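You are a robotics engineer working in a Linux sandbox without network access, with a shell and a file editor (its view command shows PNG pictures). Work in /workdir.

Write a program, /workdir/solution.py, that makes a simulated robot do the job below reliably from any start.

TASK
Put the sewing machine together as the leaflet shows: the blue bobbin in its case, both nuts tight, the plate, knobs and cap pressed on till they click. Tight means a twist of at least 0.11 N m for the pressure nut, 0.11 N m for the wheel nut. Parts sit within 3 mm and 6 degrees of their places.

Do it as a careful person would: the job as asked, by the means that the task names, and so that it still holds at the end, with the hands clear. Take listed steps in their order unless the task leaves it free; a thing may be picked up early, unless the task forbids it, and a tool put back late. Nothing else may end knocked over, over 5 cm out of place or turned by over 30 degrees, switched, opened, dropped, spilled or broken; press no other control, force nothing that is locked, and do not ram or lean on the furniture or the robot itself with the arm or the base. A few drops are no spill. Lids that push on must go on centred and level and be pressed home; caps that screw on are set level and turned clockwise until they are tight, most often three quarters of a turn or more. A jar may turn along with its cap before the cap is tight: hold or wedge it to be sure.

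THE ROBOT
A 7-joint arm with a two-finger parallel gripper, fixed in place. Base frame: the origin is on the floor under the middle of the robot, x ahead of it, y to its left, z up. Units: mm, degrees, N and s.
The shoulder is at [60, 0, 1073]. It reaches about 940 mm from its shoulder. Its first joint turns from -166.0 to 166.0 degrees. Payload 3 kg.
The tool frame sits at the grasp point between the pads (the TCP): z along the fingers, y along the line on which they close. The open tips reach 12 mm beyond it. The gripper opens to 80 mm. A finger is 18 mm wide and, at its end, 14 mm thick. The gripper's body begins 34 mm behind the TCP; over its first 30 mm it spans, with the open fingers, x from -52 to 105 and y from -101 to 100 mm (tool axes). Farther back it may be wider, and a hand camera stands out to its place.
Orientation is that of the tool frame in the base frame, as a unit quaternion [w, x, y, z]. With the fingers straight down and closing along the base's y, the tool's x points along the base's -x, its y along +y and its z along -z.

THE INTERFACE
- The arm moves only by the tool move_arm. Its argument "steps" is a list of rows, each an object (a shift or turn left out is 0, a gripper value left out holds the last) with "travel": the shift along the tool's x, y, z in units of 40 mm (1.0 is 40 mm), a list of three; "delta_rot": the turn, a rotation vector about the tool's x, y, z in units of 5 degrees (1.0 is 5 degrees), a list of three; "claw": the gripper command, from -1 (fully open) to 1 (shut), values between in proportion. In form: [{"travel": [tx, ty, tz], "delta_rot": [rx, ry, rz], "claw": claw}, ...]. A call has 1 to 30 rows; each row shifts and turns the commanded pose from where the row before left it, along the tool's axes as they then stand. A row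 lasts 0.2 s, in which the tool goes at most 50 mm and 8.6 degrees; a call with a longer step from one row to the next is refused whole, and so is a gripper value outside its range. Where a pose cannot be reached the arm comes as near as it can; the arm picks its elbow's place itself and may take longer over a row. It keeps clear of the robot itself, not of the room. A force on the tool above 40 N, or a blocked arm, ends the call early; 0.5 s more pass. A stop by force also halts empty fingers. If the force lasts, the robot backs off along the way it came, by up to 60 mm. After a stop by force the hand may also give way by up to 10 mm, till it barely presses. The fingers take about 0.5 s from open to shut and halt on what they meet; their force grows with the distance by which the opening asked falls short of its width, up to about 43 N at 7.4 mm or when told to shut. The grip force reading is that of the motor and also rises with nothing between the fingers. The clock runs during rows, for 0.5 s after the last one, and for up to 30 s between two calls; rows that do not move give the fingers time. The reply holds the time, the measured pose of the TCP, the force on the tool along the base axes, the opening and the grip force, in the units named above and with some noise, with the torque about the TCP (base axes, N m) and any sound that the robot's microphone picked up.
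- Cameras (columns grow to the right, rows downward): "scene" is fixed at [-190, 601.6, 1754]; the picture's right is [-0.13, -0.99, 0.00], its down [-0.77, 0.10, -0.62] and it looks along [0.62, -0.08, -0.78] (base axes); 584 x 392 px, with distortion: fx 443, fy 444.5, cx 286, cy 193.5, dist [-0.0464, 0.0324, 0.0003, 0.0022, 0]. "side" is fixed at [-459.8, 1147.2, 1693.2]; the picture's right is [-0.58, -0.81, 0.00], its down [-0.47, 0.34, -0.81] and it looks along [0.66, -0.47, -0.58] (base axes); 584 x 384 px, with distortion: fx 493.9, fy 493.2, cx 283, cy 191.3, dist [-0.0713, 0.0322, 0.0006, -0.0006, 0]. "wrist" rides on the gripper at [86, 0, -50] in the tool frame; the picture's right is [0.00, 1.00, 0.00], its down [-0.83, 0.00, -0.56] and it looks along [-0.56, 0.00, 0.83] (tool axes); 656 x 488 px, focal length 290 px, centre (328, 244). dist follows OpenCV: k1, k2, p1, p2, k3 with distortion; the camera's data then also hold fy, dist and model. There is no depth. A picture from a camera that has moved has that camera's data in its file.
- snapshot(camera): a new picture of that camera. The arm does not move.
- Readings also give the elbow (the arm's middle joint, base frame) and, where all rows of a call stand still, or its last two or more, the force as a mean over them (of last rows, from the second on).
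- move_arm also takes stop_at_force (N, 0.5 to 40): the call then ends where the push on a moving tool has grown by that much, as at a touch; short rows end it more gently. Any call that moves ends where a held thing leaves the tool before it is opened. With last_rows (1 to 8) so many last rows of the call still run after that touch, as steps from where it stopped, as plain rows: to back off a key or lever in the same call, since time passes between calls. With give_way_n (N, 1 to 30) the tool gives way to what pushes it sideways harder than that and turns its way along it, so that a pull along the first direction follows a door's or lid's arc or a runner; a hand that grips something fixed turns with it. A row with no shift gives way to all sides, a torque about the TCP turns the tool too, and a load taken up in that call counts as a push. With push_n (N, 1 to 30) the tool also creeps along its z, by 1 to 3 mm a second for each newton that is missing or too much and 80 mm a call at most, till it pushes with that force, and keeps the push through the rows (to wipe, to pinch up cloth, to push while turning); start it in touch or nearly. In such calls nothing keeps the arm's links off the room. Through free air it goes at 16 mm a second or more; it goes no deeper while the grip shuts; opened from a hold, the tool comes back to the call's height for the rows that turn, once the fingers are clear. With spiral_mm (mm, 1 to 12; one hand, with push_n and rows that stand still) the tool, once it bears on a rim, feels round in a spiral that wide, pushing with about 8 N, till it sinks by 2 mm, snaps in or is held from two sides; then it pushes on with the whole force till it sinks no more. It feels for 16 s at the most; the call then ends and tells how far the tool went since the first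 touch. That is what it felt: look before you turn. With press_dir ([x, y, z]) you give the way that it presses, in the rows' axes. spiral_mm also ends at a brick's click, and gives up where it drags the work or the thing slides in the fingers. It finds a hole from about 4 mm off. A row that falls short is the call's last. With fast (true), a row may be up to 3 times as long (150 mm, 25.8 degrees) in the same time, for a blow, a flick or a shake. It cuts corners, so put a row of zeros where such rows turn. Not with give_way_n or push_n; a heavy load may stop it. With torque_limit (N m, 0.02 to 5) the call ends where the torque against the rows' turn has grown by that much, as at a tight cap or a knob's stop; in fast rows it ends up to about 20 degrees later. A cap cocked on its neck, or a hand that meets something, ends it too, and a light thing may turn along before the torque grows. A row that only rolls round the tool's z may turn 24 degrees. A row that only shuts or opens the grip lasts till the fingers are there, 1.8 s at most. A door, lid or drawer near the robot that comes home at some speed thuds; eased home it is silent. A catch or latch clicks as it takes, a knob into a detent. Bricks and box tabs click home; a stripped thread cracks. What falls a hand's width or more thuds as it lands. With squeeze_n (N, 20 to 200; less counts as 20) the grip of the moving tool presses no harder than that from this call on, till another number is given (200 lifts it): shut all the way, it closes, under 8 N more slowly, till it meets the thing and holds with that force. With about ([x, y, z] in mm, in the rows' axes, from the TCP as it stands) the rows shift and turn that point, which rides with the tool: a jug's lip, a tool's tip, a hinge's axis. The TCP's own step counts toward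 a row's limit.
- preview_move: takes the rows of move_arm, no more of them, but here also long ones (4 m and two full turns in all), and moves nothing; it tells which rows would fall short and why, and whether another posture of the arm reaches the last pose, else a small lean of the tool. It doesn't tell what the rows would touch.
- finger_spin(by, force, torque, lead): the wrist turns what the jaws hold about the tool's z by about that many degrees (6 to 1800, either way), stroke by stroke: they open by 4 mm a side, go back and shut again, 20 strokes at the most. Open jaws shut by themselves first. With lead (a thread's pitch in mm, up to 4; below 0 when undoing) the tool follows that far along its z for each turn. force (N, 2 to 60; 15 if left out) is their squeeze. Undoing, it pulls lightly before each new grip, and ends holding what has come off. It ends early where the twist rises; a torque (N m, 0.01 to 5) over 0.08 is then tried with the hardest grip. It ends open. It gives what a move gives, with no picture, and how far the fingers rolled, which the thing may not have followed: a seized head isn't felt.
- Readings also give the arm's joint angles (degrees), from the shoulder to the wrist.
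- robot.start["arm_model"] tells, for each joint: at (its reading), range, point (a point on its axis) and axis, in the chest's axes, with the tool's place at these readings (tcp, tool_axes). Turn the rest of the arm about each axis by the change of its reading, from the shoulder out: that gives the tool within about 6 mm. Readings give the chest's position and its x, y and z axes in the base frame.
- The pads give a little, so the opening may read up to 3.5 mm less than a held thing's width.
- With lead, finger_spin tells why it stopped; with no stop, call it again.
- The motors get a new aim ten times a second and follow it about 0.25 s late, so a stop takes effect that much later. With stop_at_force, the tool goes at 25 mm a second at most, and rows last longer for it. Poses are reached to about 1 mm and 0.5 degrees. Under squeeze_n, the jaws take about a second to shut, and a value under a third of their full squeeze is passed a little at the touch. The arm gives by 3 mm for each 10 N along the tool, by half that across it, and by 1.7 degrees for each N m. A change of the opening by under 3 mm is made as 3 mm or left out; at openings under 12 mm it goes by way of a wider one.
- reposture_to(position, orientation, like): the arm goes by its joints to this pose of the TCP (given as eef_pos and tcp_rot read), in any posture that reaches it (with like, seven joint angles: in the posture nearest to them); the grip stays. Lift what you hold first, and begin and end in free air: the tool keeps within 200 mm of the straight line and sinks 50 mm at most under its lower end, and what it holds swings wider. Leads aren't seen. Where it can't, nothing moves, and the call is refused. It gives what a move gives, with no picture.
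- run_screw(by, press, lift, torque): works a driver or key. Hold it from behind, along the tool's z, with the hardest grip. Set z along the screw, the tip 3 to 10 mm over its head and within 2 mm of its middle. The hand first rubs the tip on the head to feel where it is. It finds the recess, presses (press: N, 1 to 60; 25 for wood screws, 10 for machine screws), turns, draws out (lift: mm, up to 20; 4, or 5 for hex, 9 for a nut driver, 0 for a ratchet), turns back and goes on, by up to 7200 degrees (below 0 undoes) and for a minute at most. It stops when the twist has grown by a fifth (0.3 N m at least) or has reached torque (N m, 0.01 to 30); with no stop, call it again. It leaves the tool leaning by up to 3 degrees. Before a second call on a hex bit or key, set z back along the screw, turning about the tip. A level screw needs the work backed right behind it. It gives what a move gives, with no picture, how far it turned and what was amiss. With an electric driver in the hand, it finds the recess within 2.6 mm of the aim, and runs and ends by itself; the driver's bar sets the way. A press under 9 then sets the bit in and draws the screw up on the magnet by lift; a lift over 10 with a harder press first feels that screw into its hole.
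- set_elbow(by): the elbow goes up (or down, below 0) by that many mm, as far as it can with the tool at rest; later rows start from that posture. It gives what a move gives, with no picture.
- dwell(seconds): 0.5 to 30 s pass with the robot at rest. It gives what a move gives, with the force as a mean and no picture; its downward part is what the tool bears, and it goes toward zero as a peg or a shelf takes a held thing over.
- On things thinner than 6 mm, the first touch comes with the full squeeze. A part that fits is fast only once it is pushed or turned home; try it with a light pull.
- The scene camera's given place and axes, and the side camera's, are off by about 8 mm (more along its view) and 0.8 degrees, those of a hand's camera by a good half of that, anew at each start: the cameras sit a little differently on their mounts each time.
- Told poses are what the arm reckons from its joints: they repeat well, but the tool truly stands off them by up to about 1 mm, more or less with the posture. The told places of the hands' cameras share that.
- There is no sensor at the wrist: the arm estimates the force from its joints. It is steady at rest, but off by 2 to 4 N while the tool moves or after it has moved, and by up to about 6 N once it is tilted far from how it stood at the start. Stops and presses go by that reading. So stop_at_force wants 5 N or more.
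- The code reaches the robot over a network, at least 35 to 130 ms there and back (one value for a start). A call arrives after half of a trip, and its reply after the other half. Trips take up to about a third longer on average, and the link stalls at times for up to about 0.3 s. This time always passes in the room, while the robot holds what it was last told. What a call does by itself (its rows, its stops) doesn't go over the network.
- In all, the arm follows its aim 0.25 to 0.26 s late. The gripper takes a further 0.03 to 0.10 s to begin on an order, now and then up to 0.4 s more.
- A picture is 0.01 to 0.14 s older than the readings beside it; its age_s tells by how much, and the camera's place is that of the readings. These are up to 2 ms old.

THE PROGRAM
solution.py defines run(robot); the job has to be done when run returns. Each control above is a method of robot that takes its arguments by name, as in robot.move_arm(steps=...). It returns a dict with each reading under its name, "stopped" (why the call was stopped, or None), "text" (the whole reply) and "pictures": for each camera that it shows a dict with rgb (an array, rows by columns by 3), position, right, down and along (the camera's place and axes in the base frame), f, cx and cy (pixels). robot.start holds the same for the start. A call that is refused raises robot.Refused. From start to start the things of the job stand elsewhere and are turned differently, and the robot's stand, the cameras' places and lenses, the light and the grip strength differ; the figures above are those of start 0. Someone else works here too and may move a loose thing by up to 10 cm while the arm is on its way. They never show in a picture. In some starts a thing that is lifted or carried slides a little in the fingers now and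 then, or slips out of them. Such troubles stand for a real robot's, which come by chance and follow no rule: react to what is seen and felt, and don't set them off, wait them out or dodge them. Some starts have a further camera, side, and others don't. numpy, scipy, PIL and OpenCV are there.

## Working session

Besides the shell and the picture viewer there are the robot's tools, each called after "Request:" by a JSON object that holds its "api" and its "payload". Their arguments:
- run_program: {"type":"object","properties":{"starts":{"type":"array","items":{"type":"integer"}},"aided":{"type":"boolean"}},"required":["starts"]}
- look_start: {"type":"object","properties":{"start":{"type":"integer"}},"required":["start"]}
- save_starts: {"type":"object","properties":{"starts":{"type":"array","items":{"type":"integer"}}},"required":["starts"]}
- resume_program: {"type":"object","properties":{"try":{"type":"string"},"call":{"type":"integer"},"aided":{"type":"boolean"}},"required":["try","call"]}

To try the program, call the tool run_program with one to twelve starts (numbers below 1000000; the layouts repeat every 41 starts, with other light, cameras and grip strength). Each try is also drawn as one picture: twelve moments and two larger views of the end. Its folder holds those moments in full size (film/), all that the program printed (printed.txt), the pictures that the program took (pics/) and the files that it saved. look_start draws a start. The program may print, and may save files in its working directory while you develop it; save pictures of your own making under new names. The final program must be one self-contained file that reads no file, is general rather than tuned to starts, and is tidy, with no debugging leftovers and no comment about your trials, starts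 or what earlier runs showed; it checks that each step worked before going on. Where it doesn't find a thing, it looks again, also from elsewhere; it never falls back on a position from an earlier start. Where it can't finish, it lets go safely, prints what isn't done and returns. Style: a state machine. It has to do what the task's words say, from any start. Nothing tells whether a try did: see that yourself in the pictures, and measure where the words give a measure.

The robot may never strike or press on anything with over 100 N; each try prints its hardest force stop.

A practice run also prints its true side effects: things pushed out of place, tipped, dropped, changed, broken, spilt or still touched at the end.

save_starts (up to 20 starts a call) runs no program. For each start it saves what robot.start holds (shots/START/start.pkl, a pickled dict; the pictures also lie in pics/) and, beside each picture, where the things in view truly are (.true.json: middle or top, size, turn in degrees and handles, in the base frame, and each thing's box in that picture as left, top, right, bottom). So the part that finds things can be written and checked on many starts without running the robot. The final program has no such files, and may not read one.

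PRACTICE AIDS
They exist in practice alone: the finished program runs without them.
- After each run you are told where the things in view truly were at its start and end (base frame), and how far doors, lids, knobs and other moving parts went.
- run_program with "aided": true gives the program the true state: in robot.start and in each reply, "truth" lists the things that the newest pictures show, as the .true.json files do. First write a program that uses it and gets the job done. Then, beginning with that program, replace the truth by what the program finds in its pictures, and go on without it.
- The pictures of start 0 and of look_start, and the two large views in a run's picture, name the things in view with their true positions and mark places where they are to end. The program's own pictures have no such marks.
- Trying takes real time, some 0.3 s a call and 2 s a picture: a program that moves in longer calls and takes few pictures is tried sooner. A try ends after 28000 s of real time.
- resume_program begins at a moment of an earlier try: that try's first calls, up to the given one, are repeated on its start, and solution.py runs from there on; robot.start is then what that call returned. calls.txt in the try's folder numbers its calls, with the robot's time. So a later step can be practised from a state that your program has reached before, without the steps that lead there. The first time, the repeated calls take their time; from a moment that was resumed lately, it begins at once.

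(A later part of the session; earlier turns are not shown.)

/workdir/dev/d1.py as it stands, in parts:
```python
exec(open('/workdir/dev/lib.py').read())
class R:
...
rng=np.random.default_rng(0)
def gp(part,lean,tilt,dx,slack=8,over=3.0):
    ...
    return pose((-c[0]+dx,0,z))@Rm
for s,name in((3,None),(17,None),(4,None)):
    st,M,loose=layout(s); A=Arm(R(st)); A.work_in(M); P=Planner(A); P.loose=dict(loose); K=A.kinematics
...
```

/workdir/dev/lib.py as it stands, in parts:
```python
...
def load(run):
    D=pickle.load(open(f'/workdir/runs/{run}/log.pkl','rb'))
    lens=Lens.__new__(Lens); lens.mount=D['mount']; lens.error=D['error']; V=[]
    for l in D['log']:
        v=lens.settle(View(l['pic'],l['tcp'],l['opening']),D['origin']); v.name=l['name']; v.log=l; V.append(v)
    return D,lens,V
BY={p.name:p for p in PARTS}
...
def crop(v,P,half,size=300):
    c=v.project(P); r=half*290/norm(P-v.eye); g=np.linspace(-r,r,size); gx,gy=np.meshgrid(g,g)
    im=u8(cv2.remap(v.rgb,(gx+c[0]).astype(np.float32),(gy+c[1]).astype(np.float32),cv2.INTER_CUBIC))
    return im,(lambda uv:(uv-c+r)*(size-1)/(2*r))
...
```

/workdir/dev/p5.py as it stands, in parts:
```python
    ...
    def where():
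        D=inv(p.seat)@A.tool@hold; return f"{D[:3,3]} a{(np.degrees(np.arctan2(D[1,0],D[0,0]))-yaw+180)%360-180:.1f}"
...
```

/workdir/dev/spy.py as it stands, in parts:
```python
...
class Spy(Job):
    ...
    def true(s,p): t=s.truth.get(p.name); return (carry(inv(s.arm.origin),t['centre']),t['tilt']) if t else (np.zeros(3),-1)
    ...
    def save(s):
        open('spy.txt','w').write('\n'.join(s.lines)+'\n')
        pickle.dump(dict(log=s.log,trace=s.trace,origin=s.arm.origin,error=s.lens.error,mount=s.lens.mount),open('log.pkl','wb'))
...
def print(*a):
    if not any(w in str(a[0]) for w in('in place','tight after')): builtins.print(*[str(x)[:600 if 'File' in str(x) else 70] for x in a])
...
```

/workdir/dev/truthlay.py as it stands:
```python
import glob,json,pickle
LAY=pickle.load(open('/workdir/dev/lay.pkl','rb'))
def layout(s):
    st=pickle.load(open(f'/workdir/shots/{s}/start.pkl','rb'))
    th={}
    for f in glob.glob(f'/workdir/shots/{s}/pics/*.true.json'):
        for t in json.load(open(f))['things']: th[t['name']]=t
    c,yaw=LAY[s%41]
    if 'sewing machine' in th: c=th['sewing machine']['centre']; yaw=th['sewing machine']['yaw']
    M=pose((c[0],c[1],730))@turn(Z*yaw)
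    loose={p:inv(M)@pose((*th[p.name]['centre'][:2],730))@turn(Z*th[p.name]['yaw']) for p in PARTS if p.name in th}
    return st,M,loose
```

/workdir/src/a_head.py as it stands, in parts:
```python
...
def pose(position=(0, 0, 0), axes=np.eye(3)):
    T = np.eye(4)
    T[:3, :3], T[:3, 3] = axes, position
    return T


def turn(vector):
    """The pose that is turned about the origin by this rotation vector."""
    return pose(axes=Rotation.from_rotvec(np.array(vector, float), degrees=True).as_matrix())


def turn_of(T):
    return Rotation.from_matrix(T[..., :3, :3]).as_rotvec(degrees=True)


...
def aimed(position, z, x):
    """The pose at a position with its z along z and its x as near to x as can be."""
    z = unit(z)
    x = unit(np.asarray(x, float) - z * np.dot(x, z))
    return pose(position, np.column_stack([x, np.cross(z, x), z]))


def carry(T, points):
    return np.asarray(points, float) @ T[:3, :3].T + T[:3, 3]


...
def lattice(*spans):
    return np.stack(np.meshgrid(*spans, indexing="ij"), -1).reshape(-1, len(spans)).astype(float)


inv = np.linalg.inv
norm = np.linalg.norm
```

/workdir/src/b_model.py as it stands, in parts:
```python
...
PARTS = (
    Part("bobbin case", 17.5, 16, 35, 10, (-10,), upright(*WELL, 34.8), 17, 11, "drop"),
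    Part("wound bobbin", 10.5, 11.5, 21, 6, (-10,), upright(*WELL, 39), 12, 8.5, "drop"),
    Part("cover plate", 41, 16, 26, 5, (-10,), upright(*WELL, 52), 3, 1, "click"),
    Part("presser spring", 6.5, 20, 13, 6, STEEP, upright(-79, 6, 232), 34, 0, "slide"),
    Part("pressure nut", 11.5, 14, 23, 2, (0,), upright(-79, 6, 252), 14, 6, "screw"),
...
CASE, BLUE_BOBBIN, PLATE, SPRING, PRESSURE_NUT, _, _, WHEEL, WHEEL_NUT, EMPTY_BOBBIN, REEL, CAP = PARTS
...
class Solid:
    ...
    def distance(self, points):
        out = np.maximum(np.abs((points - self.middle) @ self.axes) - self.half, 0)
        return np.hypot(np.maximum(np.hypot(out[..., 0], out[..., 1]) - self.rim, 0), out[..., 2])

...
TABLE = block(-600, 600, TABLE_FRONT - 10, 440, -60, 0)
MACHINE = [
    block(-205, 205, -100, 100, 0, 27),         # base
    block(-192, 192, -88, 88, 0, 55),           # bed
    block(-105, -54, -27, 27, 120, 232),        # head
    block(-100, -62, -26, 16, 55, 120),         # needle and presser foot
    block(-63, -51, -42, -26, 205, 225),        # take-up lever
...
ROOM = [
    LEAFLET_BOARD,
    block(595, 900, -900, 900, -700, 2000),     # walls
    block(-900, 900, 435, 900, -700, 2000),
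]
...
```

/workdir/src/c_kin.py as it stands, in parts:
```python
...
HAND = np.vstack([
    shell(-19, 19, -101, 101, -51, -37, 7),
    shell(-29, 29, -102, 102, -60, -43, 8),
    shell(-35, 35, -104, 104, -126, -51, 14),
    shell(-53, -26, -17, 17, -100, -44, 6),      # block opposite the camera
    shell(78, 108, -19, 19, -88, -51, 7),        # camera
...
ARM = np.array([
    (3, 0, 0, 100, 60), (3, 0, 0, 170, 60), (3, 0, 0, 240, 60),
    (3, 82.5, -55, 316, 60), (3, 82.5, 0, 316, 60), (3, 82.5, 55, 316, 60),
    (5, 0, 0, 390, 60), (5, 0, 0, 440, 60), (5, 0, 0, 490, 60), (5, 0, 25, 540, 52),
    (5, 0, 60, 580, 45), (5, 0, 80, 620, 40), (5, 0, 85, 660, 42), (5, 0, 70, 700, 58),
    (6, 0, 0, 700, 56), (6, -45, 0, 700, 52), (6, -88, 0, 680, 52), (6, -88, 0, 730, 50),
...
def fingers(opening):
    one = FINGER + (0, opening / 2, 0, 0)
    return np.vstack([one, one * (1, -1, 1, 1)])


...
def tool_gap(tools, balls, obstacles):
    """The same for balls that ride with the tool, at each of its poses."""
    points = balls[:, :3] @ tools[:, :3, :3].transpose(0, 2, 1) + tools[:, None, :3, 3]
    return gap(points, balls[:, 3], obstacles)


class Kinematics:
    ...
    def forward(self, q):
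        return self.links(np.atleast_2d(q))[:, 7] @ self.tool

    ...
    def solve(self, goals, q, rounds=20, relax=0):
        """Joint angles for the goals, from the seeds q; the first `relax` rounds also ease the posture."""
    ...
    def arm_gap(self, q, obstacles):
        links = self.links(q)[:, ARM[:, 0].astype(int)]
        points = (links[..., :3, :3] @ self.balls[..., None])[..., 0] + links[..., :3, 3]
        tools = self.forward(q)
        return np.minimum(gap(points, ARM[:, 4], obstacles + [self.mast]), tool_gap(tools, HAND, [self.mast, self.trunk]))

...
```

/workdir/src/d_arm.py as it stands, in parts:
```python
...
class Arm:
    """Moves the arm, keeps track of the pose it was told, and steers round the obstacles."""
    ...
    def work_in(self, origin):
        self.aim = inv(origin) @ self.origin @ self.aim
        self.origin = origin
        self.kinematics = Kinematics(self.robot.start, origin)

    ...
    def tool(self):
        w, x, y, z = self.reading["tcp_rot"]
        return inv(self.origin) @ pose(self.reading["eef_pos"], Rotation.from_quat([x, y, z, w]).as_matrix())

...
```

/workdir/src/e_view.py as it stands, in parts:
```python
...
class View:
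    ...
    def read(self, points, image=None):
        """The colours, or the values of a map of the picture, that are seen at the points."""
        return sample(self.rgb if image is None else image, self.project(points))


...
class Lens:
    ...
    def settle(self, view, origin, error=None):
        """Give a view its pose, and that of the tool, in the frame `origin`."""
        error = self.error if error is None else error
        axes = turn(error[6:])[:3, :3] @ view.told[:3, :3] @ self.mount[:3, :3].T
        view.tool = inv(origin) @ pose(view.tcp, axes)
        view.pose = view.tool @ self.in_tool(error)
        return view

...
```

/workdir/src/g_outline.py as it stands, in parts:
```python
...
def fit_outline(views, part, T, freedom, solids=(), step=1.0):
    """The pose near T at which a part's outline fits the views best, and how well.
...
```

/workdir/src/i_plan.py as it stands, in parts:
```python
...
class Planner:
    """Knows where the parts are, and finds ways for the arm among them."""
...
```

```bash
cd /workdir; cat > dev/d2.py <<'EOF'
exec(open('/workdir/dev/d1.py').read().split('for s,name in')[0])
st,M,loose=layout(4); A=Arm(R(st)); A.work_in(M); P=Planner(A); P.loose=dict(loose); K=A.kinematics
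p=WHEEL_NUT; T=loose[p]; obs=MACHINE+ROOM; C=[];G=[]
print({q.name:loose[q][:2,3].round() for q in loose})
for k in range(30000):
    yaw,lean,tilt=rng.uniform(0,360),rng.uniform(-38,62),rng.uniform(-16,16)
    g=gp(p,lean,tilt,0,over=3+5*abs(np.sin(np.radians(lean))))
    if g is not None: C.append((yaw,lean,tilt)); G.append(pose(T[:3,3])@turn(Z*yaw)@g)
C=np.array(C);G=np.array(G)
room=np.minimum(tool_gap(G,np.vstack([HAND,fingers(p.width+8)]),obs),tool_gap(G,HAND,[TABLE]))
w=G[:,:3,3]-210*G[:,:3,2]; ok=(room>0)&(norm(w-K.shoulder,axis=1)<719+88)
C,G,room=C[ok],G[ok],room[ok]; print(len(C))
i=np.repeat(np.arange(len(G)),8)
q=np.array([25,70,0,50,0,60,0])+rng.uniform(-1,1,(len(i),7))*(25,10,100,10,140,30,160)
q,ok=K.solve(G[i],q,rounds=40); i,q=i[ok],q[ok]; print(len(set(i)))
ag=K.arm_gap(q,obs+[TABLE]); sc=np.minimum(room[i]+5,ag)
for k in np.argsort(-sc)[:12]:
    links=K.links(q[k][None])[:, ARM[:, 0].astype(int)]
    pts=((links[..., :3, :3] @ K.balls[..., None])[..., 0] + links[..., :3, 3])[0]
    d=np.array([s.distance(pts)-ARM[:,4] for s in obs]); a,b=np.unravel_index(d.argmin(),d.shape)
    print(C[i[k]],'hand',room[i[k]].round(1),'arm',ag[k].round(1),q[k].round(),'solid',a,'ball',b,pts[b].round())
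EOF
time python3 dev/d2.py
```

```text
{'bobbin case': array([-284.,   24.]), 'wound bobbin': array([-410.,   90.]), 'cover plate': array([-393., -123.]), 'presser spring': array([-125., -195.]), 'pressure nut': array([-302., -145.]), 'stitch knob': array([ -28., -158.]), 'tension knob': array([ 173., -201.]), 'hand wheel': array([420., -62.]), 'wheel nut': array([178., 150.]), 'empty bobbin': array([-205., -234.]), 'thread reel': array([  65., -196.]), 'reel cap': array([252., -73.])}
1377
1149
[143.9   24.08   0.46] hand 0.3 arm -27.0 [ 34.  88. -36.  28.  64.  69.  89.] solid 6 ball 14 [191.  32. 217.]
[134.58  22.76   4.2 ] hand 2.8 arm -27.2 [ 28.  85. -14.  28.  40.  65. 102.] solid 9 ball 14 [192.  31. 215.]
[143.9   24.08   0.46] hand 0.3 arm -27.3 [ 34.  88. -38.  28.  66.  69.  89.] solid 6 ball 14 [191.  32. 217.]
[141.88  17.5    0.01] hand 2.1 arm -28.3 [ 18.  86.  26.  28. -10.  62. 107.] solid 6 ball 14 [190.  33. 217.]
[134.58  22.76   4.2 ] hand 2.8 arm -28.6 [ 26.  85.  -5.  28.  30.  63. 104.] solid 9 ball 14 [194.  30. 214.]
[316.62 -26.53  -3.42] hand 0.9 arm -28.7 [ 40.  91. -59.  33.  92.  73. -88.] solid 9 ball 14 [192.  30. 214.]
[137.09  22.16   3.2 ] hand 2.5 arm -28.7 [ 23.  85.   5.  28.  19.  63. 104.] solid 9 ball 14 [195.  30. 214.]
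[295.88 -20.13 -10.24] hand 13.4 arm -28.8 [ 27.  83.  -8.  32.  34.  61. -58.] solid 6 ball 14 [189.  31. 212.]
[137.09  22.16   3.2 ] hand 2.5 arm -28.8 [ 23.  85.   5.  28.  19.  63. 104.] solid 9 ball 14 [195.  30. 214.]
[316.62 -26.53  -3.42] hand 0.9 arm -28.9 [ 38.  88. -46.  33.  79.  70. -88.] solid 9 ball 14 [193.  30. 214.]
[316.62 -26.53  -3.42] hand 0.9 arm -29.0 [ 42.  95. -72.  33. 105.  77. -88.] solid 9 ball 14 [193.  30. 214.]
[145.5   18.91  -0.7 ] hand 1.0 arm -29.2 [22. 85. 11. 28.  8. 62. 99.] solid 6 ball 14 [189.  33. 217.]
real	0m10.043s
user	0m9.203s
sys	0m0.903s
```

Request:
{"api": "look_start", "payload": {"start": 4}}

```text
time: 0.0
eef_pos: [170.6, 382.2, 1143.6]
tcp_rot: [0.0, -0.001, 1.0, 0.0]
ft_force: [0.0, 0.0, 0.0]
ft_torque: [0.0, 0.0, 0.0]
grip_width: 80.0
gripper_force: 0.0
joint angles: [71.4, -29.0, 2.1, 136.7, 1.1, 72.3, 72.9]
elbow: [30.9, -76.1, 1389.1]
chest position: [-0.2, 0.0, 1073.2]
chest axes: [[1.0, 0.0002, 0.0], [-0.0002, 1.0, 0.0], [0.0, 0.0, 1.0]]
pictures: runs/024_start4/pics/000_scene.png, runs/024_start4/pics/000_wrist.png, runs/024_start4/pics/000_side.png
```

```bash
cd /workdir; python3 -c "
from PIL import Image
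a=Image.open('shots/4/pics/000_scene.png').crop((150,40,500,300)).resize((1050,780),Image.BICUBIC); a.save('/tmp/a.png')"; ls shots/4/pics; python3 - <<'EOF'
import json,glob
for f in glob.glob('/workdir/shots/4/pics/*.true.json'):
    print(f)
    for t in json.load(open(f))['things']:
        if t['name'] in('wheel nut','sewing machine'): print(t)
EOF
```

```text
000_scene.json
000_scene.png
000_scene.true.json
000_side.json
000_side.png
000_side.true.json
000_wrist.json
000_wrist.png
000_wrist.true.json
/workdir/shots/4/pics/000_wrist.true.json
{'name': 'wheel nut', 'centre': [776.0, 390.0, 738.0], 'size': [32.0, 32.0, 17.0], 'yaw': 99.0, 'tilt': 0, 'foot_top_z': [730.0, 747.0], 'box': [323, 358, 335, 369]}
/workdir/shots/4/pics/000_side.true.json
{'name': 'wheel nut', 'centre': [776.0, 390.0, 738.0], 'size': [32.0, 32.0, 17.0], 'yaw': 99.0, 'tilt': 0, 'foot_top_z': [730.0, 747.0], 'box': [349, 133, 361, 145]}
/workdir/shots/4/pics/000_scene.true.json
{'name': 'wheel nut', 'centre': [776.0, 390.0, 738.0], 'size': [32.0, 32.0, 17.0], 'yaw': 99.0, 'tilt': 0, 'foot_top_z': [730.0, 747.0], 'box': [199, 166, 209, 174]}
```

View /tmp/a.png

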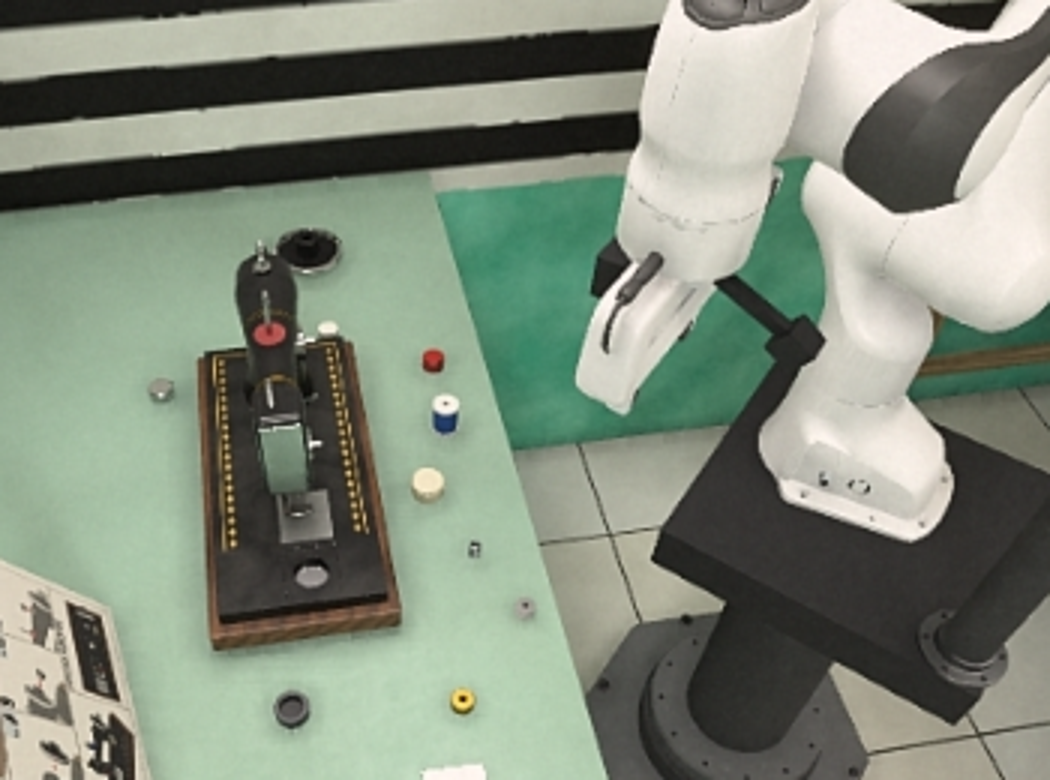

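```bash
cd /workdir; cat > dev/d3.py <<'EOF'
exec(open('/workdir/dev/d1.py').read().split('for s,name in')[0])
for s,p in((4,WHEEL_NUT),(3,BLUE_BOBBIN),(17,BLUE_BOBBIN)):
  st,M,loose=layout(s); A=Arm(R(st)); A.work_in(M); P=Planner(A); P.loose=dict(loose); K=A.kinematics
  T=loose[p]; obs=MACHINE+ROOM; C=[];G=[]
  for k in range(30000):
    yaw,lean,tilt=rng.uniform(0,360),rng.uniform(-38,62),rng.choice([0,0,4,-4,8,-8]); off=rng.choice([-1,1])*(37-p.width/2); dx=rng.uniform(-3,3)*0
    g=gp(p,lean,tilt,dx,slack=80-p.width,over=3+5*abs(np.sin(np.radians(lean))))
    if g is not None: C.append((yaw,lean,tilt,off)); G.append(pose(T[:3,3])@turn(Z*yaw)@pose(Y*off)@g)
  C=np.array(C);G=np.array(G)
  room=np.minimum(tool_gap(G,np.vstack([HAND,fingers(80)]),obs),tool_gap(G,HAND,[TABLE]))
  w=G[:,:3,3]-210*G[:,:3,2]; ok=(room>0)&(norm(w-K.shoulder,axis=1)<719+88)
  C,G,room=C[ok],G[ok],room[ok]; print(len(C))
  i=np.repeat(np.arange(len(G)),6)
  d=(T[:3,3]-K.shoulder)@K.ahead
  q=np.array([np.degrees(np.arctan2(d[1],d[0])),70,0,50,0,60,0])+rng.uniform(-1,1,(len(i),7))*(25,10,100,10,140,30,160)
  q,ok=K.solve(G[i],q,rounds=40); i,q=i[ok],q[ok]; print(len(set(i)))
  ag=K.arm_gap(q,obs+[TABLE]); sc=np.minimum(room[i]+5,ag)
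  for k in np.argsort(-sc)[:8]:
    links=K.links(q[k][None])[:, ARM[:, 0].astype(int)]
    pts=((links[..., :3, :3] @ K.balls[..., None])[..., 0] + links[..., :3, 3])[0]
    d=np.array([s.distance(pts)-ARM[:,4] for s in obs]); a,b=np.unravel_index(d.argmin(),d.shape)
    print(C[i[k]],'hand',room[i[k]].round(1),'arm',ag[k].round(1),q[k].round(),'solid',a,'ball',b,pts[b].round())
EOF
time python3 dev/d3.py
```

```text
1526
1249
[286.45   2.46   4.   -21.  ] hand 5.9 arm -26.3 [ 47.  95. -74.  28.  73.  77. -41.] solid 6 ball 14 [107.  59. 230.]
[286.45   2.46   4.   -21.  ] hand 5.9 arm -26.3 [ 47.  95. -74.  28.  73.  77. -41.] solid 6 ball 14 [107.  59. 230.]
[291.53   0.91   0.   -21.  ] hand 6.2 arm -27.7 [ 41.  88. -43.  28.  45.  73. -45.] solid 6 ball 14 [125.  56. 234.]
[283.26   3.35   8.   -21.  ] hand 2.6 arm -27.8 [ 49.  91. -60.  32.  56.  72. -36.] solid 5 ball 11 [-11.  22. 236.]
[295.84  -0.97   4.   -21.  ] hand 2.7 arm -28.8 [ 47.  95. -72.  28.  75.  74. -51.] solid 6 ball 14 [107.  59. 226.]
[295.84  -0.97   4.   -21.  ] hand 2.7 arm -29.3 [ 44.  89. -51.  30.  52.  69. -49.] solid 6 ball 14 [109.  58. 226.]
[292.62   1.21   0.   -21.  ] hand 5.0 arm -29.6 [ 37.  85. -28.  28.  29.  71. -43.] solid 13 ball 11 [ 27.  13. 260.]
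[283.26   3.35   8.   -21.  ] hand 2.6 arm -29.9 [ 40.  81. -22.  36.  15.  64. -29.] solid 6 ball 14 [105.  57. 227.]
90
20
[171.86  17.52  -4.    26.5 ] hand 6.7 arm 39.2 [ 88.  90. -43.  28.  61.  58. 114.] solid 1 ball 19 [-231.    5.  132.]
[171.86  17.52  -4.    26.5 ] hand 6.7 arm 38.6 [ 86.  88. -32.  29.  50.  56. 115.] solid 2 ball 15 [-194.  -46.  209.]
[139.89  19.34  -4.    26.5 ] hand 4.4 arm 36.1 [  63.   95.   59.   28.  -67.   52. -186.] solid 2 ball 14 [-175.  -87.  186.]
[139.89  19.34  -4.    26.5 ] hand 4.4 arm 44.1 [  70.   86.   23.   34.  -26.   44. -191.] solid 2 ball 14 [-180.  -93.  185.]
[139.89  19.34  -4.    26.5 ] hand 4.4 arm 36.1 [  63.   95.   59.   28.  -67.   52. -186.] solid 2 ball 14 [-175.  -87.  186.]
[146.65  20.93  -4.    26.5 ] hand 4.0 arm 29.0 [  62.   86.   38.   41.  -43.   42. -194.] solid 2 ball 14 [-164.  -88.  181.]
[146.65  20.93  -4.    26.5 ] hand 4.0 arm 34.7 [  66.   82.   27.   42.  -28.   39. -197.] solid 2 ball 14 [-168.  -92.  181.]
[146.65  20.93  -4.    26.5 ] hand 4.0 arm 43.6 [  73.   80.   12.   43.   -9.   37. -204.] solid 1 ball 19 [-244.   -6.  129.]
134
66
[141.53  15.24  -4.    26.5 ] hand 10.4 arm 32.0 [  64.   80.   13.   41.  -11.   44. -205.] solid 2 ball 14 [-191.  -47.  196.]
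[143.53  15.65   0.    26.5 ] hand 9.6 arm 13.8 [  55.   88.   43.   34.  -41.   53. -203.] solid 2 ball 14 [-174.  -34.  198.]
[143.53  15.65   0.    26.5 ] hand 9.6 arm 13.7 [  55.   88.   43.   34.  -41.   53. -203.] solid 2 ball 14 [-174.  -34.  198.]
[140.54  14.94   0.    26.5 ] hand 8.6 arm 20.8 [  59.   89.   38.   28.  -35.   55. -202.] solid 2 ball 14 [-181.  -35.  200.]
[144.62  18.64  -4.    26.5 ] hand 8.1 arm 16.6 [  58.   78.   24.   49.  -23.   38. -205.] solid 2 ball 14 [-174.  -50.  188.]
[144.62  18.64  -4.    26.5 ] hand 8.1 arm 16.6 [  58.   78.   24.   49.  -23.   38. -205.] solid 2 ball 14 [-174.  -50.  188.]
[134.43  16.07  -4.    26.5 ] hand 7.4 arm 33.2 [  63.   81.   16.   41.  -18.   44. -195.] solid 2 ball 14 [-192.  -47.  194.]
[148.78  15.61  -4.    26.5 ] hand 7.9 arm 12.3 [  53.   84.   40.   42.  -42.   48. -205.] solid 2 ball 14 [-172.  -40.  195.]
real	0m23.709s
user	0m21.818s
sys	0m1.952s
```

```bash
cd /workdir; cat > dev/d4.py <<'EOF'
exec(open('/workdir/dev/d1.py').read().split('for s,name in')[0])
from scipy.optimize import minimize
st,M,loose=layout(4); A=Arm(R(st)); A.work_in(M); P=Planner(A); P.loose=dict(loose); K=A.kinematics
p=WHEEL_NUT; T=loose[p]; obs=MACHINE+ROOM
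# any posture in which a finger tip is at the nut's flank: evolutionary search in joint space
B=np.vstack([HAND,fingers(80)])
def ev(q):
    tl=K.forward(q)
    ag=K.arm_gap(q,obs+[TABLE]); hg=np.minimum(tool_gap(tl,B,obs),tool_gap(tl,HAND,[TABLE]))
    return ag,hg
N=6000
for mode in ('grip','touch'):
  C=np.column_stack([rng.uniform(0,360,N),rng.uniform(-38,62,N),rng.uniform(-25,25,N),rng.uniform(-21,21,N),rng.uniform(-6,6,N)])
  q=np.array([25,70,0,50,0,60,0])+rng.uniform(-1,1,(N,7))*(25,10,100,10,140,30,160)
  for it in range(14):
    G=[];good=[]
    for yaw,lean,tilt,off,dx in C:
        Rm=turn(X*tilt)@aimed((0,0,0),(np.sin(np.radians(lean)),0,-np.cos(np.radians(lean))),(np.cos(np.radians(lean)),0,np.sin(np.radians(lean))))
        if mode=='grip':
            g=gp(p,lean,tilt,dx,slack=2*abs(off)+6,over=3); good.append(g is not None and abs(off)<=21 and abs(dx)<=6)
            G.append(pose(T[:3,3])@turn(Z*yaw)@pose(Y*off)@(g if g is not None else Rm))
        else:
            c=carry(Rm,lattice((-9,9),(-54,54),(12,))); c=c[c[:,2].argmin()]
            a=np.radians(off*9); good.append(True)
            G.append(pose(T[:3,3]+(17*np.cos(a),17*np.sin(a),13))@turn(Z*yaw)@pose(-c)@Rm)
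    G=np.array(G); q,ok=K.solve(G,q,rounds=25); ag,hg=ev(q)
    sc=np.where(ok&np.array(good),np.minimum(ag,hg+5),-99)
    o=np.argsort(-sc)[:150]
    if it==13:
        for k in o[:4]: print(mode,C[k],ag[k].round(1),hg[k].round(1),q[k].round(),G[k][:3,3])
    pick=rng.choice(o,1500); s=0.85**it
    C=np.vstack([C[o],C[pick]+rng.normal(0,s,(1500,5))*(8,5,4,4,2)]); q=np.vstack([q[o],q[pick]+rng.normal(0,s,(1500,7))*(3,3,20,3,20,3,5)])
EOF
time python3 dev/d4.py
```

```text
grip [155.18  50.56  -4.56  17.34  -5.79] -2.9 -8.0 [ 23.  85. -16.  34.  71.  75.  60.] [179.13 129.84  27.26]
grip [154.59  53.33  -3.28  19.03  -5.84] -2.9 -8.0 [20. 86. -7. 31. 64. 75. 63.] [178.87 127.99  27.45]
grip [155.42  50.03  -4.18  18.25  -5.73] -2.9 -8.0 [ 23.  84. -13.  35.  68.  75.  61.] [178.65 129.1   27.4 ]
grip [155.57  51.54  -3.6   20.6   -5.28] -2.9 -8.0 [ 21.  85. -10.  34.  65.  75.  62.] [177.67 126.99  27.48]
touch [126.24  45.04  37.67  -1.66   2.71] 14.3 9.2 [ 31.  95. -65.  28. 122.  95. 114.] [168.46 123.5   57.75]
touch [126.74  45.53  37.12  -1.36   3.52] 14.2 9.2 [ 31.  95. -64.  28. 122.  95. 114.] [168.55 123.68  57.41]
touch [127.4   46.11  36.71  -1.09   3.09] 14.6 9.0 [ 31.  95. -64.  28. 122.  95. 113.] [168.79 123.78  57.15]
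touch [126.12  44.56  37.85  -2.2    0.37] 14.0 9.1 [ 31.  94. -61.  28. 118.  95. 114.] [168.03 122.37  57.87]
real	0m22.497s
user	0m22.162s
sys	0m0.411s
```

```bash
cd /workdir; cat > dev/h1.py <<'EOF'
exec(open('/workdir/dev/lib.py').read())
import os
rows=[]
for r in sorted(_g.glob('/workdir/runs/02[02]_*')+_g.glob('/workdir/runs/018_*')):
    if not os.path.exists(r+'/log.pkl'): continue
    D,lens,V=load(os.path.basename(r))
    for v in V:
        if v.name.startswith('insert') and v.log['hold'] is not None:
            p=BY[v.name[7:]]; H=v.log['hold']; v=lens.settle(v,v.log['origin']); E=v.tool@H
            t=[t for t in v.log['truth'] or [] if t['name']==p.name]
            if not t: continue
            t=t[0]; tr=carry(inv(v.log['origin']@E),t['centre'])-Z*p.height/2
            Tn,sn=fit_outline([v],p,E,(1,0,1,0,0,0),step=1); Tw,sw=fit_outline([v],p,E,(7,0,10,0,9,0),step=1.2); Ts,ss=fit_outline([v],p,E,(7,0,10,0,0,0),step=1)
            c=lambda T:(carry(inv(E)@T,Z*p.height/2)-Z*p.height/2)[[0,2]]
            rows.append((PARTS.index(p),f'{p.name[:12]:12s} {r[-6:]} l{np.degrees(np.arccos(-H[2,2])):2.0f} true {tr[[0,2]].round(1)} {t["tilt"]:3d} | n {c(Tn).round(1)} {sn:.2f} | s {c(Ts).round(1)} {ss:.2f} | w {c(Tw).round(1)} {turn_of(inv(E)@Tw)[1]:.0f} {sw:.2f}'))
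for k,s in sorted(rows): print(s)
EOF
python3 dev/h1.py
```

```text
bobbin case  start0 l10 true [ 0.3 -0. ]   0 | n [1.  0.6] 0.43 | s [1.  0.6] 0.43 | w [-0.6 -0.2] 1 0.44
bobbin case  start3 l10 true [-0.2 -0.9]   0 | n [-1.  -0.8] 0.37 | s [-1.  -0.8] 0.37 | w [-2.3 -3.2] -6 0.39
bobbin case  start3 l10 true [-0.6 -0.4]   0 | n [-0.7 -0.3] 0.38 | s [-0.7 -0.3] 0.38 | w [-0.5 -0.2] -1 0.39
bobbin case  start5 l10 true [ 0.3 -1.2]   0 | n [-0.3 -0.3] 0.34 | s [-2.1 -1.1] 0.35 | w [-4.4 -3.8] -5 0.39
bobbin case  start7 l10 true [-0.3 -1.2]   0 | n [-0.3 -0.3] 0.32 | s [-0.3 -0.3] 0.32 | w [-3.9 -3.9] -5 0.37
bobbin case  start9 l10 true [-0.9 -0.9]   0 | n [1.1 0.1] 0.36 | s [1.1 0.1] 0.36 | w [-3.4 -3.4] -6 0.37
bobbin case  tart10 l10 true [-0.5 -0.7]   0 | n [-1.2 -0.4] 0.39 | s [-1.7 -0.7] 0.39 | w [-4.2 -3.8] -6 0.44
bobbin case  tart12 l10 true [-0.4 -0.4]   0 | n [-0.6 -0.4] 0.36 | s [-1.8 -1. ] 0.37 | w [-4.8 -4.6] -6 0.38
bobbin case  tart23 l10 true [ 0.1 -0.1]   0 | n [0.3 0.2] 0.37 | s [0.3 0.2] 0.37 | w [0.3 0.2] -1 0.38
bobbin case  tart24 l10 true [ 0.4 -1.1]   0 | n [-0.1 -0.4] 0.42 | s [-0.1 -0.4] 0.42 | w [ 0.  -0.4] -0 0.43
bobbin case  tart27 l10 true [ 0.1 -0.1]   0 | n [0.4 0.2] 0.39 | s [0.4 0.2] 0.39 | w [0.4 0.3] -0 0.39
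bobbin case  tart29 l10 true [-0.3 -0.6]   0 | n [-0.4 -0.1] 0.33 | s [-0.4 -0.1] 0.33 | w [-1.9 -2.2] -6 0.35
bobbin case  tart40 l10 true [0.9 0.9]   0 | n [-1.1 -0.5] 0.35 | s [-1.1 -0.5] 0.35 | w [-3.4 -3.5] -6 0.39
wound bobbin start0 l10 true [-0.2  0.1]   0 | n [0.7 0.5] 0.68 | s [1.7 0.9] 0.68 | w [2.3 1.1] -1 0.69
wound bobbin start5 l10 true [ 0.1 -0.4]   0 | n [0.6 0.2] 0.59 | s [0.6 0.2] 0.59 | w [ 0.2 -0. ] -1 0.59
wound bobbin start7 l10 true [ 0.1 -0.7]   0 | n [0.7 0.2] 0.66 | s [0.7 0.2] 0.66 | w [0.5 0.1] -1 0.66
wound bobbin start9 l10 true [-1.3 -1.4]   0 | n [-0.3 -0.4] 0.63 | s [-1.6 -0.9] 0.64 | w [-2.  -1.1] 0 0.64
wound bobbin tart10 l10 true [ 0.7 -0.7]   0 | n [0.9 0.3] 0.72 | s [1.8 0.8] 0.72 | w [2.4 1. ] -1 0.73
wound bobbin tart12 l10 true [-0.9 -0.3]   0 | n [0.9 0.9] 0.65 | s [0.9 0.9] 0.65 | w [-2.6 -1. ] 0 0.65
wound bobbin tart23 l10 true [ 0.1 -0.3]   0 | n [-1.6 -0.5] 0.52 | s [2.4 1.4] 0.50 | w [2.9 1.4] -1 0.52
wound bobbin tart24 l10 true [ 0.3 -0.4]   0 | n [1.1 0. ] 0.66 | s [1.1 0. ] 0.66 | w [1.5 0.2] -0 0.66
wound bobbin tart27 l10 true [-0.3  0.6]   0 | n [-0.6  0.6] 0.71 | s [-0.6  0.6] 0.71 | w [-1.4  0.3] 0 0.71
wound bobbin tart29 l10 true [-0.7 -1.1]   1 | n [0.3 0.1] 0.57 | s [0.3 0.1] 0.57 | w [0.3 0.1] -0 0.57
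wound bobbin tart40 l10 true [1.2 1.2]   0 | n [0.4 0.5] 0.65 | s [2.8 1.6] 0.67 | w [3.6 1.9] -2 0.68
cover plate  start0 l10 true [0.1 0.2]   0 | n [-0.7 -0.1] 0.71 | s [-0.7 -0.1] 0.71 | w [-0.6 -0.1] -0 0.71
cover plate  start5 l10 true [-1.  -2.7]   1 | n [ 0.2 -2.2] 0.67 | s [-1.6 -2.8] 0.67 | w [ 1.8 -2.3] 2 0.71
cover plate  start7 l10 true [ 0.1 -0.3]   0 | n [-0.5 -0.2] 0.58 | s [-0.5 -0.2] 0.58 | w [-0.7 -0.7] -3 0.72
cover plate  start9 l10 true [ 0.4 -0.4]   0 | n [ 0.1 -0.8] 0.74 | s [ 0.1 -0.8] 0.74 | w [ 0.2 -0.8] -0 0.75
cover plate  tart10 l10 true [ 0.2 -3.5]   0 | n [ 1.  -2.2] 0.50 | s [ 2.3 -2.7] 0.63 | w [ 1.5 -2.5] 3 0.72
cover plate  tart12 l10 true [-0.7 -1. ]   0 | n [-1.5 -0.9] 0.58 | s [-1.5 -0.9] 0.58 | w [ 0.4 -0.7] -4 0.71
cover plate  tart23 l10 true [ 0.9 -0.1]   0 | n [-0.9  0.3] 0.64 | s [3.5 0.5] 0.69 | w [-0.7 -0.3] -2 0.71
cover plate  tart24 l10 true [ 0.7 -1.3]   0 | n [-0.9 -1.1] 0.68 | s [-0.9 -1.1] 0.68 | w [ 0.1 -1.1] -2 0.69
cover plate  tart24 l10 true [-0.   0.1]   0 | n [-1.5 -0.4] 0.67 | s [3.1 0.4] 0.69 | w [-0.6 -0.3] -1 0.75
cover plate  tart24 l10 true [-0.7 -7.8]   1 | n [0.8 1.5] 0.08 | s [ 2.  -7.3] 0.70 | w [-0.7 -7.5] -1 0.73
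cover plate  tart27 l10 true [0.1 0.6]   0 | n [-0.7 -0.1] 0.58 | s [2.4 0.2] 0.76 | w [2.4 0.2] -0 0.76
cover plate  tart29 l10 true [-0.2 -0.4]   0 | n [-0.1  0. ] 0.71 | s [-0.1  0. ] 0.71 | w [0.1 0.1] -0 0.72
cover plate  tart40 l10 true [1.1 1.1]   0 | n [0.1 0.5] 0.59 | s [3.7 0.8] 0.69 | w [1.  0.6] -2 0.72
presser spri start0 l 0 true [-0.7 -0.7]   0 | n [-0.8 -0.3] 0.58 | s [-3.5 -2.4] 0.63 | w [-3.4 -2.3] -3 0.63
presser spri start5 l 0 true [ 0.1 -4.3]   0 | n [-2.1 -1. ] 0.33 | s [-3.8 -7.6] 0.65 | w [-4.8 -8.1] -1 0.65
presser spri start9 l 0 true [-0.1  0. ]   0 | n [-0.9 -0.5] 0.58 | s [-5.7 -4.7] 0.65 | w [-6.  -4.8] 1 0.65
presser spri tart10 l15 true [-0.6 -0.4]   0 | n [-1.4 -2.2] 0.50 | s [-4.3 -6.2] 0.61 | w [-4.6 -5.3] 10 0.62
presser spri tart12 l 0 true [0.4 0.3]   0 | n [-1.1 -0.7] 0.70 | s [-1.1 -0.7] 0.70 | w [-0.3 -0.2] 2 0.68
presser spri tart23 l 0 true [-0.1 -0.1]   0 | n [-2.2 -0.7] 0.68 | s [-3.1 -1.1] 0.68 | w [-2.6 -0.8] -5 0.69
presser spri tart24 l30 true [ 0.1 -0.9]   0 | n [-0.2 -0.9] 0.67 | s [-1.6 -4.4] 0.67 | w [-3.5 -6.7] -7 0.70
presser spri tart27 l 0 true [-0.1  0.5]   0 | n [-0.1  0.3] 0.74 | s [-2.4 -2.2] 0.78 | w [-2.3 -2.1] 5 0.81
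presser spri tart29 l 0 true [ 1.1 -0.4]   0 | n [1. 1.] 0.67 | s [1. 1.] 0.67 | w [1.3 1.1] 4 0.68
presser spri tart40 l 0 true [1.1 1.5]   0 | n [-0.1  0.9] 0.65 | s [-0.1  0.9] 0.65 | w [0.9 1.7] 2 0.65
pressure nut start0 l 0 true [-0.1  0.2]   0 | n [0.8 0.9] 0.74 | s [0.8 0.9] 0.74 | w [1.4 1.2] -1 0.74
pressure nut start9 l 0 true [-0.4 -1.3]   0 | n [1.  0.1] 0.63 | s [1.  0.1] 0.63 | w [ 0.8 -0.1] 0 0.64
pressure nut tart10 l 0 true [ 0.2 -0.5]   0 | n [ 0.  -0.3] 0.69 | s [1.9 0.9] 0.68 | w [1.2 0.5] -0 0.69
pressure nut tart12 l 0 true [-0.6  0.2]   0 | n [0.5 0.5] 0.66 | s [0.5 0.5] 0.66 | w [0.4 0.3] -1 0.66
pressure nut tart23 l 0 true [-0.1 -0.9]   0 | n [ 0.9 -0.2] 0.64 | s [ 0.9 -0.2] 0.64 | w [ 1.2 -0. ] 0 0.64
pressure nut tart24 l 0 true [-0.6 -0.2]   0 | n [1.1 1.2] 0.71 | s [1.1 1.2] 0.71 | w [1.2 1.2] 0 0.71
pressure nut tart29 l 0 true [ 0.1 -0.8]   0 | n [1.  0.6] 0.71 | s [1.8 1. ] 0.71 | w [3.3 2.2] 0 0.71
pressure nut tart40 l 0 true [1.2 0.9]   0 | n [1.9 2.2] 0.76 | s [2.6 2.6] 0.77 | w [1.4 1.6] 2 0.77
stitch knob  start0 l30 true [ 1.2 -0.4]  90 | n [ 1.  -0.7] 0.59 | s [ 1.  -0.7] 0.59 | w [ 1.6 -0. ] -2 0.63
stitch knob  start9 l30 true [0.4 0.2]  90 | n [-0.2 -0.6] 0.62 | s [-0.2 -0.6] 0.62 | w [ 0.2 -0.3] -1 0.62
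stitch knob  tart12 l 0 true [0.  0.3]  90 | n [-1.3 -0.6] 0.51 | s [-1.3 -0.6] 0.51 | w [-4.  -1.9] 2 0.52
stitch knob  tart23 l 0 true [0.2 0.3]  90 | n [0.7 0.2] 0.49 | s [0.7 0.2] 0.49 | w [-3.5 -1.4] 3 0.51
stitch knob  tart24 l30 true [ 0.9 -0.1]  90 | n [-0.2 -0.6] 0.58 | s [-0.2 -0.6] 0.58 | w [ 0.4 -0.1] -2 0.61
stitch knob  tart29 l30 true [1.1 0. ]  90 | n [ 0.2 -0.6] 0.53 | s [ 0.2 -0.6] 0.53 | w [1.1 0.4] -2 0.57
stitch knob  tart40 l30 true [ 1.4 -0.2]  86 | n [ 0.4 -1.5] 0.51 | s [4.2 3.2] 0.49 | w [2.3 0.4] -6 0.60
tension knob start0 l30 true [0.3 0.2]  90 | n [-0.7 -0.2] 0.55 | s [-0.7 -0.2] 0.55 | w [-0.3  0.1] -1 0.55
tension knob start9 l15 true [ 0.2 -0.2]  90 | n [-0.1 -0.7] 0.56 | s [-0.1 -0.7] 0.56 | w [2.3 0.7] 8 0.51
tension knob tart12 l15 true [ 0.1 -0.6]  90 | n [-0.6 -1.3] 0.54 | s [-0.6 -1.4] 0.54 | w [3.9 2.7] 4 0.49
tension knob tart23 l 0 true [-0.6  0.4]  90 | n [-0.1  0.5] 0.34 | s [-0.1  0.5] 0.34 | w [-0.   0.6] 0 0.34
tension knob tart24 l30 true [ 0.5 -0.6]  90 | n [-0.2 -1. ] 0.55 | s [-0.2 -1. ] 0.55 | w [ 0.8 -0.2] -3 0.55
tension knob tart29 l15 true [0.1 0.2]  90 | n [-0.8 -0.3] 0.47 | s [-2.2 -1.3] 0.45 | w [5.4 3.3] 14 0.45
tension knob tart40 l15 true [ 0.9 -0.1]  90 | n [-0.7 -0.8] 0.53 | s [-0.7 -0.8] 0.53 | w [-0.3 -0.5] -1 0.53
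hand wheel   start0 l30 true [ 0.1 -0.8]  90 | n [ 0.6 -0.6] 0.62 | s [ 0.6 -0.6] 0.62 | w [ 0.9 -0.1] 1 0.66
hand wheel   start9 l30 true [13.3  1.7]  39 | n [-1.1 -0.8] 0.08 | s [ 5.8 -1. ] 0.10 | w [ 5.8 -1.1] -0 0.10
hand wheel   start9 l45 true [ 2.7 -1.3]  79 | n [1.1 0.5] 0.36 | s [3.2 3.5] 0.41 | w [ 2.6 -0.5] -9 0.60
hand wheel   tart12 l 0 true [ 0.7 -0.5]  90 | n [0.9 0.4] 0.39 | s [3.3 0.6] 0.41 | w [1.8 0.1] 4 0.41
hand wheel   tart23 l 0 true [ 0.5 -2.1]  90 | n [ 0.5 -0.2] 0.42 | s [ 2.8 -0.2] 0.42 | w [ 1.3 -0.3] 2 0.48
hand wheel   tart23 l30 true [ 2.4 -1.1]  79 | n [ 0.5 -0.9] 0.34 | s [1.8 4.2] 0.37 | w [2.  0.3] -7 0.51
hand wheel   tart24 l 0 true [ 1.  -0.7]  90 | n [0.9 0.7] 0.37 | s [0.9 0.7] 0.37 | w [ 1.1 -1.2] -4 0.37
hand wheel   tart29 l15 true [0.4 0.5]  90 | n [0.6 1.1] 0.46 | s [0.6 1.1] 0.46 | w [0.3 0.8] 4 0.49
hand wheel   tart40 l15 true [ 0.1 -0.6]  89 | n [ 0.2 -0.4] 0.59 | s [ 0.2 -0.4] 0.59 | w [-0.   0.2] 2 0.60
wheel nut    start0 l40 true [ 0.2 -0.9]  91 | n [ 0.2 -0.2] 0.65 | s [ 0.2 -0.2] 0.65 | w [ 0.1 -0.2] 1 0.65
wheel nut    tart12 l 0 true [-0.5  0.1]  90 | n [0.3 0.4] 0.58 | s [0.3 0.4] 0.58 | w [0.7 0.7] 0 0.58
wheel nut    tart23 l 0 true [-0.7 -1.1]  90 | n [-0.7 -0.8] 0.34 | s [1.6 0.8] 0.35 | w [1.5 0.7] 0 0.35
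wheel nut    tart24 l 0 true [-0.1 -0.6]  90 | n [0.9 0.2] 0.48 | s [1.2 0.4] 0.47 | w [-2.9 -1.3] 3 0.47
wheel nut    tart29 l 0 true [-0.3  0.3]  90 | n [0.8 0.8] 0.47 | s [0.8 0.8] 0.47 | w [-1.  -0.5] 8 0.49
wheel nut    tart40 l15 true [ 1.3 -1.7]  88 | n [ 1.  -2.2] 0.53 | s [-0.3 -3.6] 0.56 | w [ 2.3 -1.1] -4 0.61
empty bobbin tart12 l 0 true [-0.5  0.1]   0 | n [-0.9 -0.2] 0.75 | s [-1.6 -0.8] 0.75 | w [-1.2 -0.5] -0 0.75
empty bobbin tart23 l 0 true [ 0.6 -0.4]   0 | n [-0.2 -0.4] 0.72 | s [1.3 0.5] 0.72 | w [ 0.  -0.2] 1 0.73
empty bobbin tart24 l 0 true [ 0.9 -0.2]   0 | n [-1.1 -1.1] 0.70 | s [-1.1 -1.1] 0.70 | w [-1.3 -1.2] 0 0.70
empty bobbin tart29 l 0 true [ 0.3 -0.8]   0 | n [0.1 0.5] 0.70 | s [0.1 0.5] 0.70 | w [1.3 1.1] -1 0.69
empty bobbin tart40 l15 true [0.7 1. ]   0 | n [-0.6 -0.2] 0.53 | s [-0.6 -0.2] 0.53 | w [-2.1 -2.2] 5 0.55
thread reel  tart12 l 0 true [1.  0.3]   0 | n [1.  0.6] 0.66 | s [1.  0.5] 0.66 | w [1.2 0.6] -1 0.68
thread reel  tart23 l 0 true [ 0.4 -1.7]   0 | n [ 1.7 -0.5] 0.61 | s [ 1.7 -0.5] 0.61 | w [ 1.8 -0.5] -0 0.61
thread reel  tart24 l15 true [ 1.  -0.4]   0 | n [-0.3 -0.6] 0.65 | s [-0.3 -0.6] 0.65 | w [-0.2 -0.3] 1 0.67
thread reel  tart29 l30 true [ 0.1 -0.5]   0 | n [-0.3 -0.3] 0.64 | s [-0.3 -0.3] 0.64 | w [-0.4 -0.1] 1 0.66
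thread reel  tart40 l 0 true [1.3 1. ]   0 | n [1.2 0.8] 0.65 | s [1.8 1.1] 0.65 | w [1.8 1.1] -0 0.65
reel cap     tart12 l15 true [0.7 0. ]   0 | n [ 0.2 -0.2] 0.64 | s [ 0.2 -0.2] 0.64 | w [ 0.2 -0.2] -0 0.64
reel cap     tart23 l 0 true [-0.4 -0.6]   0 | n [-0.6 -0.4] 0.40 | s [-0.6 -0.4] 0.40 | w [-1.3 -0.6] 2 0.41
reel cap     tart24 l15 true [0.2 0.1]   0 | n [-0.4 -0.4] 0.55 | s [-0.4 -0.4] 0.55 | w [-0.4 -0.4] 0 0.56
reel cap     tart29 l 0 true [ 0.8 -1. ]   0 | n [ 0.1 -0.1] 0.43 | s [ 0.1 -0.1] 0.43 | w [ 0.1 -0.1] -0 0.43
reel cap     tart29 l 0 true [ 1.1 -0.7]   0 | n [ 0.5 -0.1] 0.44 | s [ 0.5 -0.1] 0.44 | w [-1.1 -1.2] 6 0.48
reel cap     tart29 l 0 true [-0.2 -1.2]   0 | n [-0.6 -0.2] 0.42 | s [-0.6 -0.2] 0.42 | w [-1.  -0.1] 1 0.44
reel cap     tart40 l40 true [ 0.3 -0.8]   4 | n [ 0.9 -0.7] 0.52 | s [ 0.9 -0.7] 0.52 | w [0.9 0.3] -4 0.56
```

```bash
cd /workdir; grep -h "finger_spin" runs/022_start10/spy.txt | cut -c1-330 | head -14; echo; grep -h "finger_spin" runs/022_start23/spy.txt | cut -c1-330 | head -14; python3 - <<'EOF'
import pickle
D=pickle.load(open('/workdir/runs/022_start40/log.pkl','rb'))
t0=0
for c in D['trace'][60:135]:
    print(c[0],c[1],c[2][:8],c[3],c[5],list(c[4].keys())[:2] if c[3]=='move_arm' else '',round(c[6]['time']-t0,1)); t0=c[6]['time']
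EOF
```

```text
   #217 spin finger_spin  the twist at the wrist rose to the torque asked for {'grip_width': 35.0, 'fingers rolled': 12.0, 'strokes': 2}
   #219 spin finger_spin  the twist at the wrist rose to the torque asked for {'grip_width': 36.0, 'fingers rolled': 18.0, 'strokes': 2}
   #221 spin finger_spin  the twist at the wrist rose to the torque asked for {'grip_width': 35.0, 'fingers rolled': 22.0, 'strokes': 2}
   #223 spin finger_spin  the twist at the wrist rose to the torque asked for {'grip_width': 35.0, 'fingers rolled': 22.0, 'strokes': 2}
   #225 spin finger_spin  the twist at the wrist rose to the torque asked for {'grip_width': 35.0, 'fingers rolled': 22.0, 'strokes': 2}
   #227 spin finger_spin  the twist at the wrist rose to the torque asked for {'grip_width': 35.0, 'fingers rolled': 264.0, 'strokes': 4}
   #229 spin finger_spin  the twist at the wrist rose to the torque asked for {'grip_width': 35.0, 'fingers rolled': 264.0, 'strokes': 4}
   #231 spin finger_spin  the twist at the wrist rose to the torque asked for {'grip_width': 35.0, 'fingers rolled': 292.0, 'strokes': 4}

   #249 spin finger_spin  the twist at the wrist rose to the torque asked for {'grip_width': 35.0, 'fingers rolled': 11.0, 'strokes': 2}
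   #422 spin finger_spin  the twist at the wrist rose to the torque asked for {'grip_width': 48.5, 'fingers rolled': 491.0, 'strokes': 5}
   #424 spin finger_spin  the twist at the wrist rose to the torque asked for {'grip_width': 48.2, 'fingers rolled': 1.0, 'strokes': 2}
61 verify bobbin c reposture_to 0  102.8
62 verify bobbin c reposture_to 0  1.8
63 verify bobbin c move_arm 1 [] 0.8Traceback (most recent call last):
  File "<stdin>", line 5, in <module>
KeyError: 'time'
```

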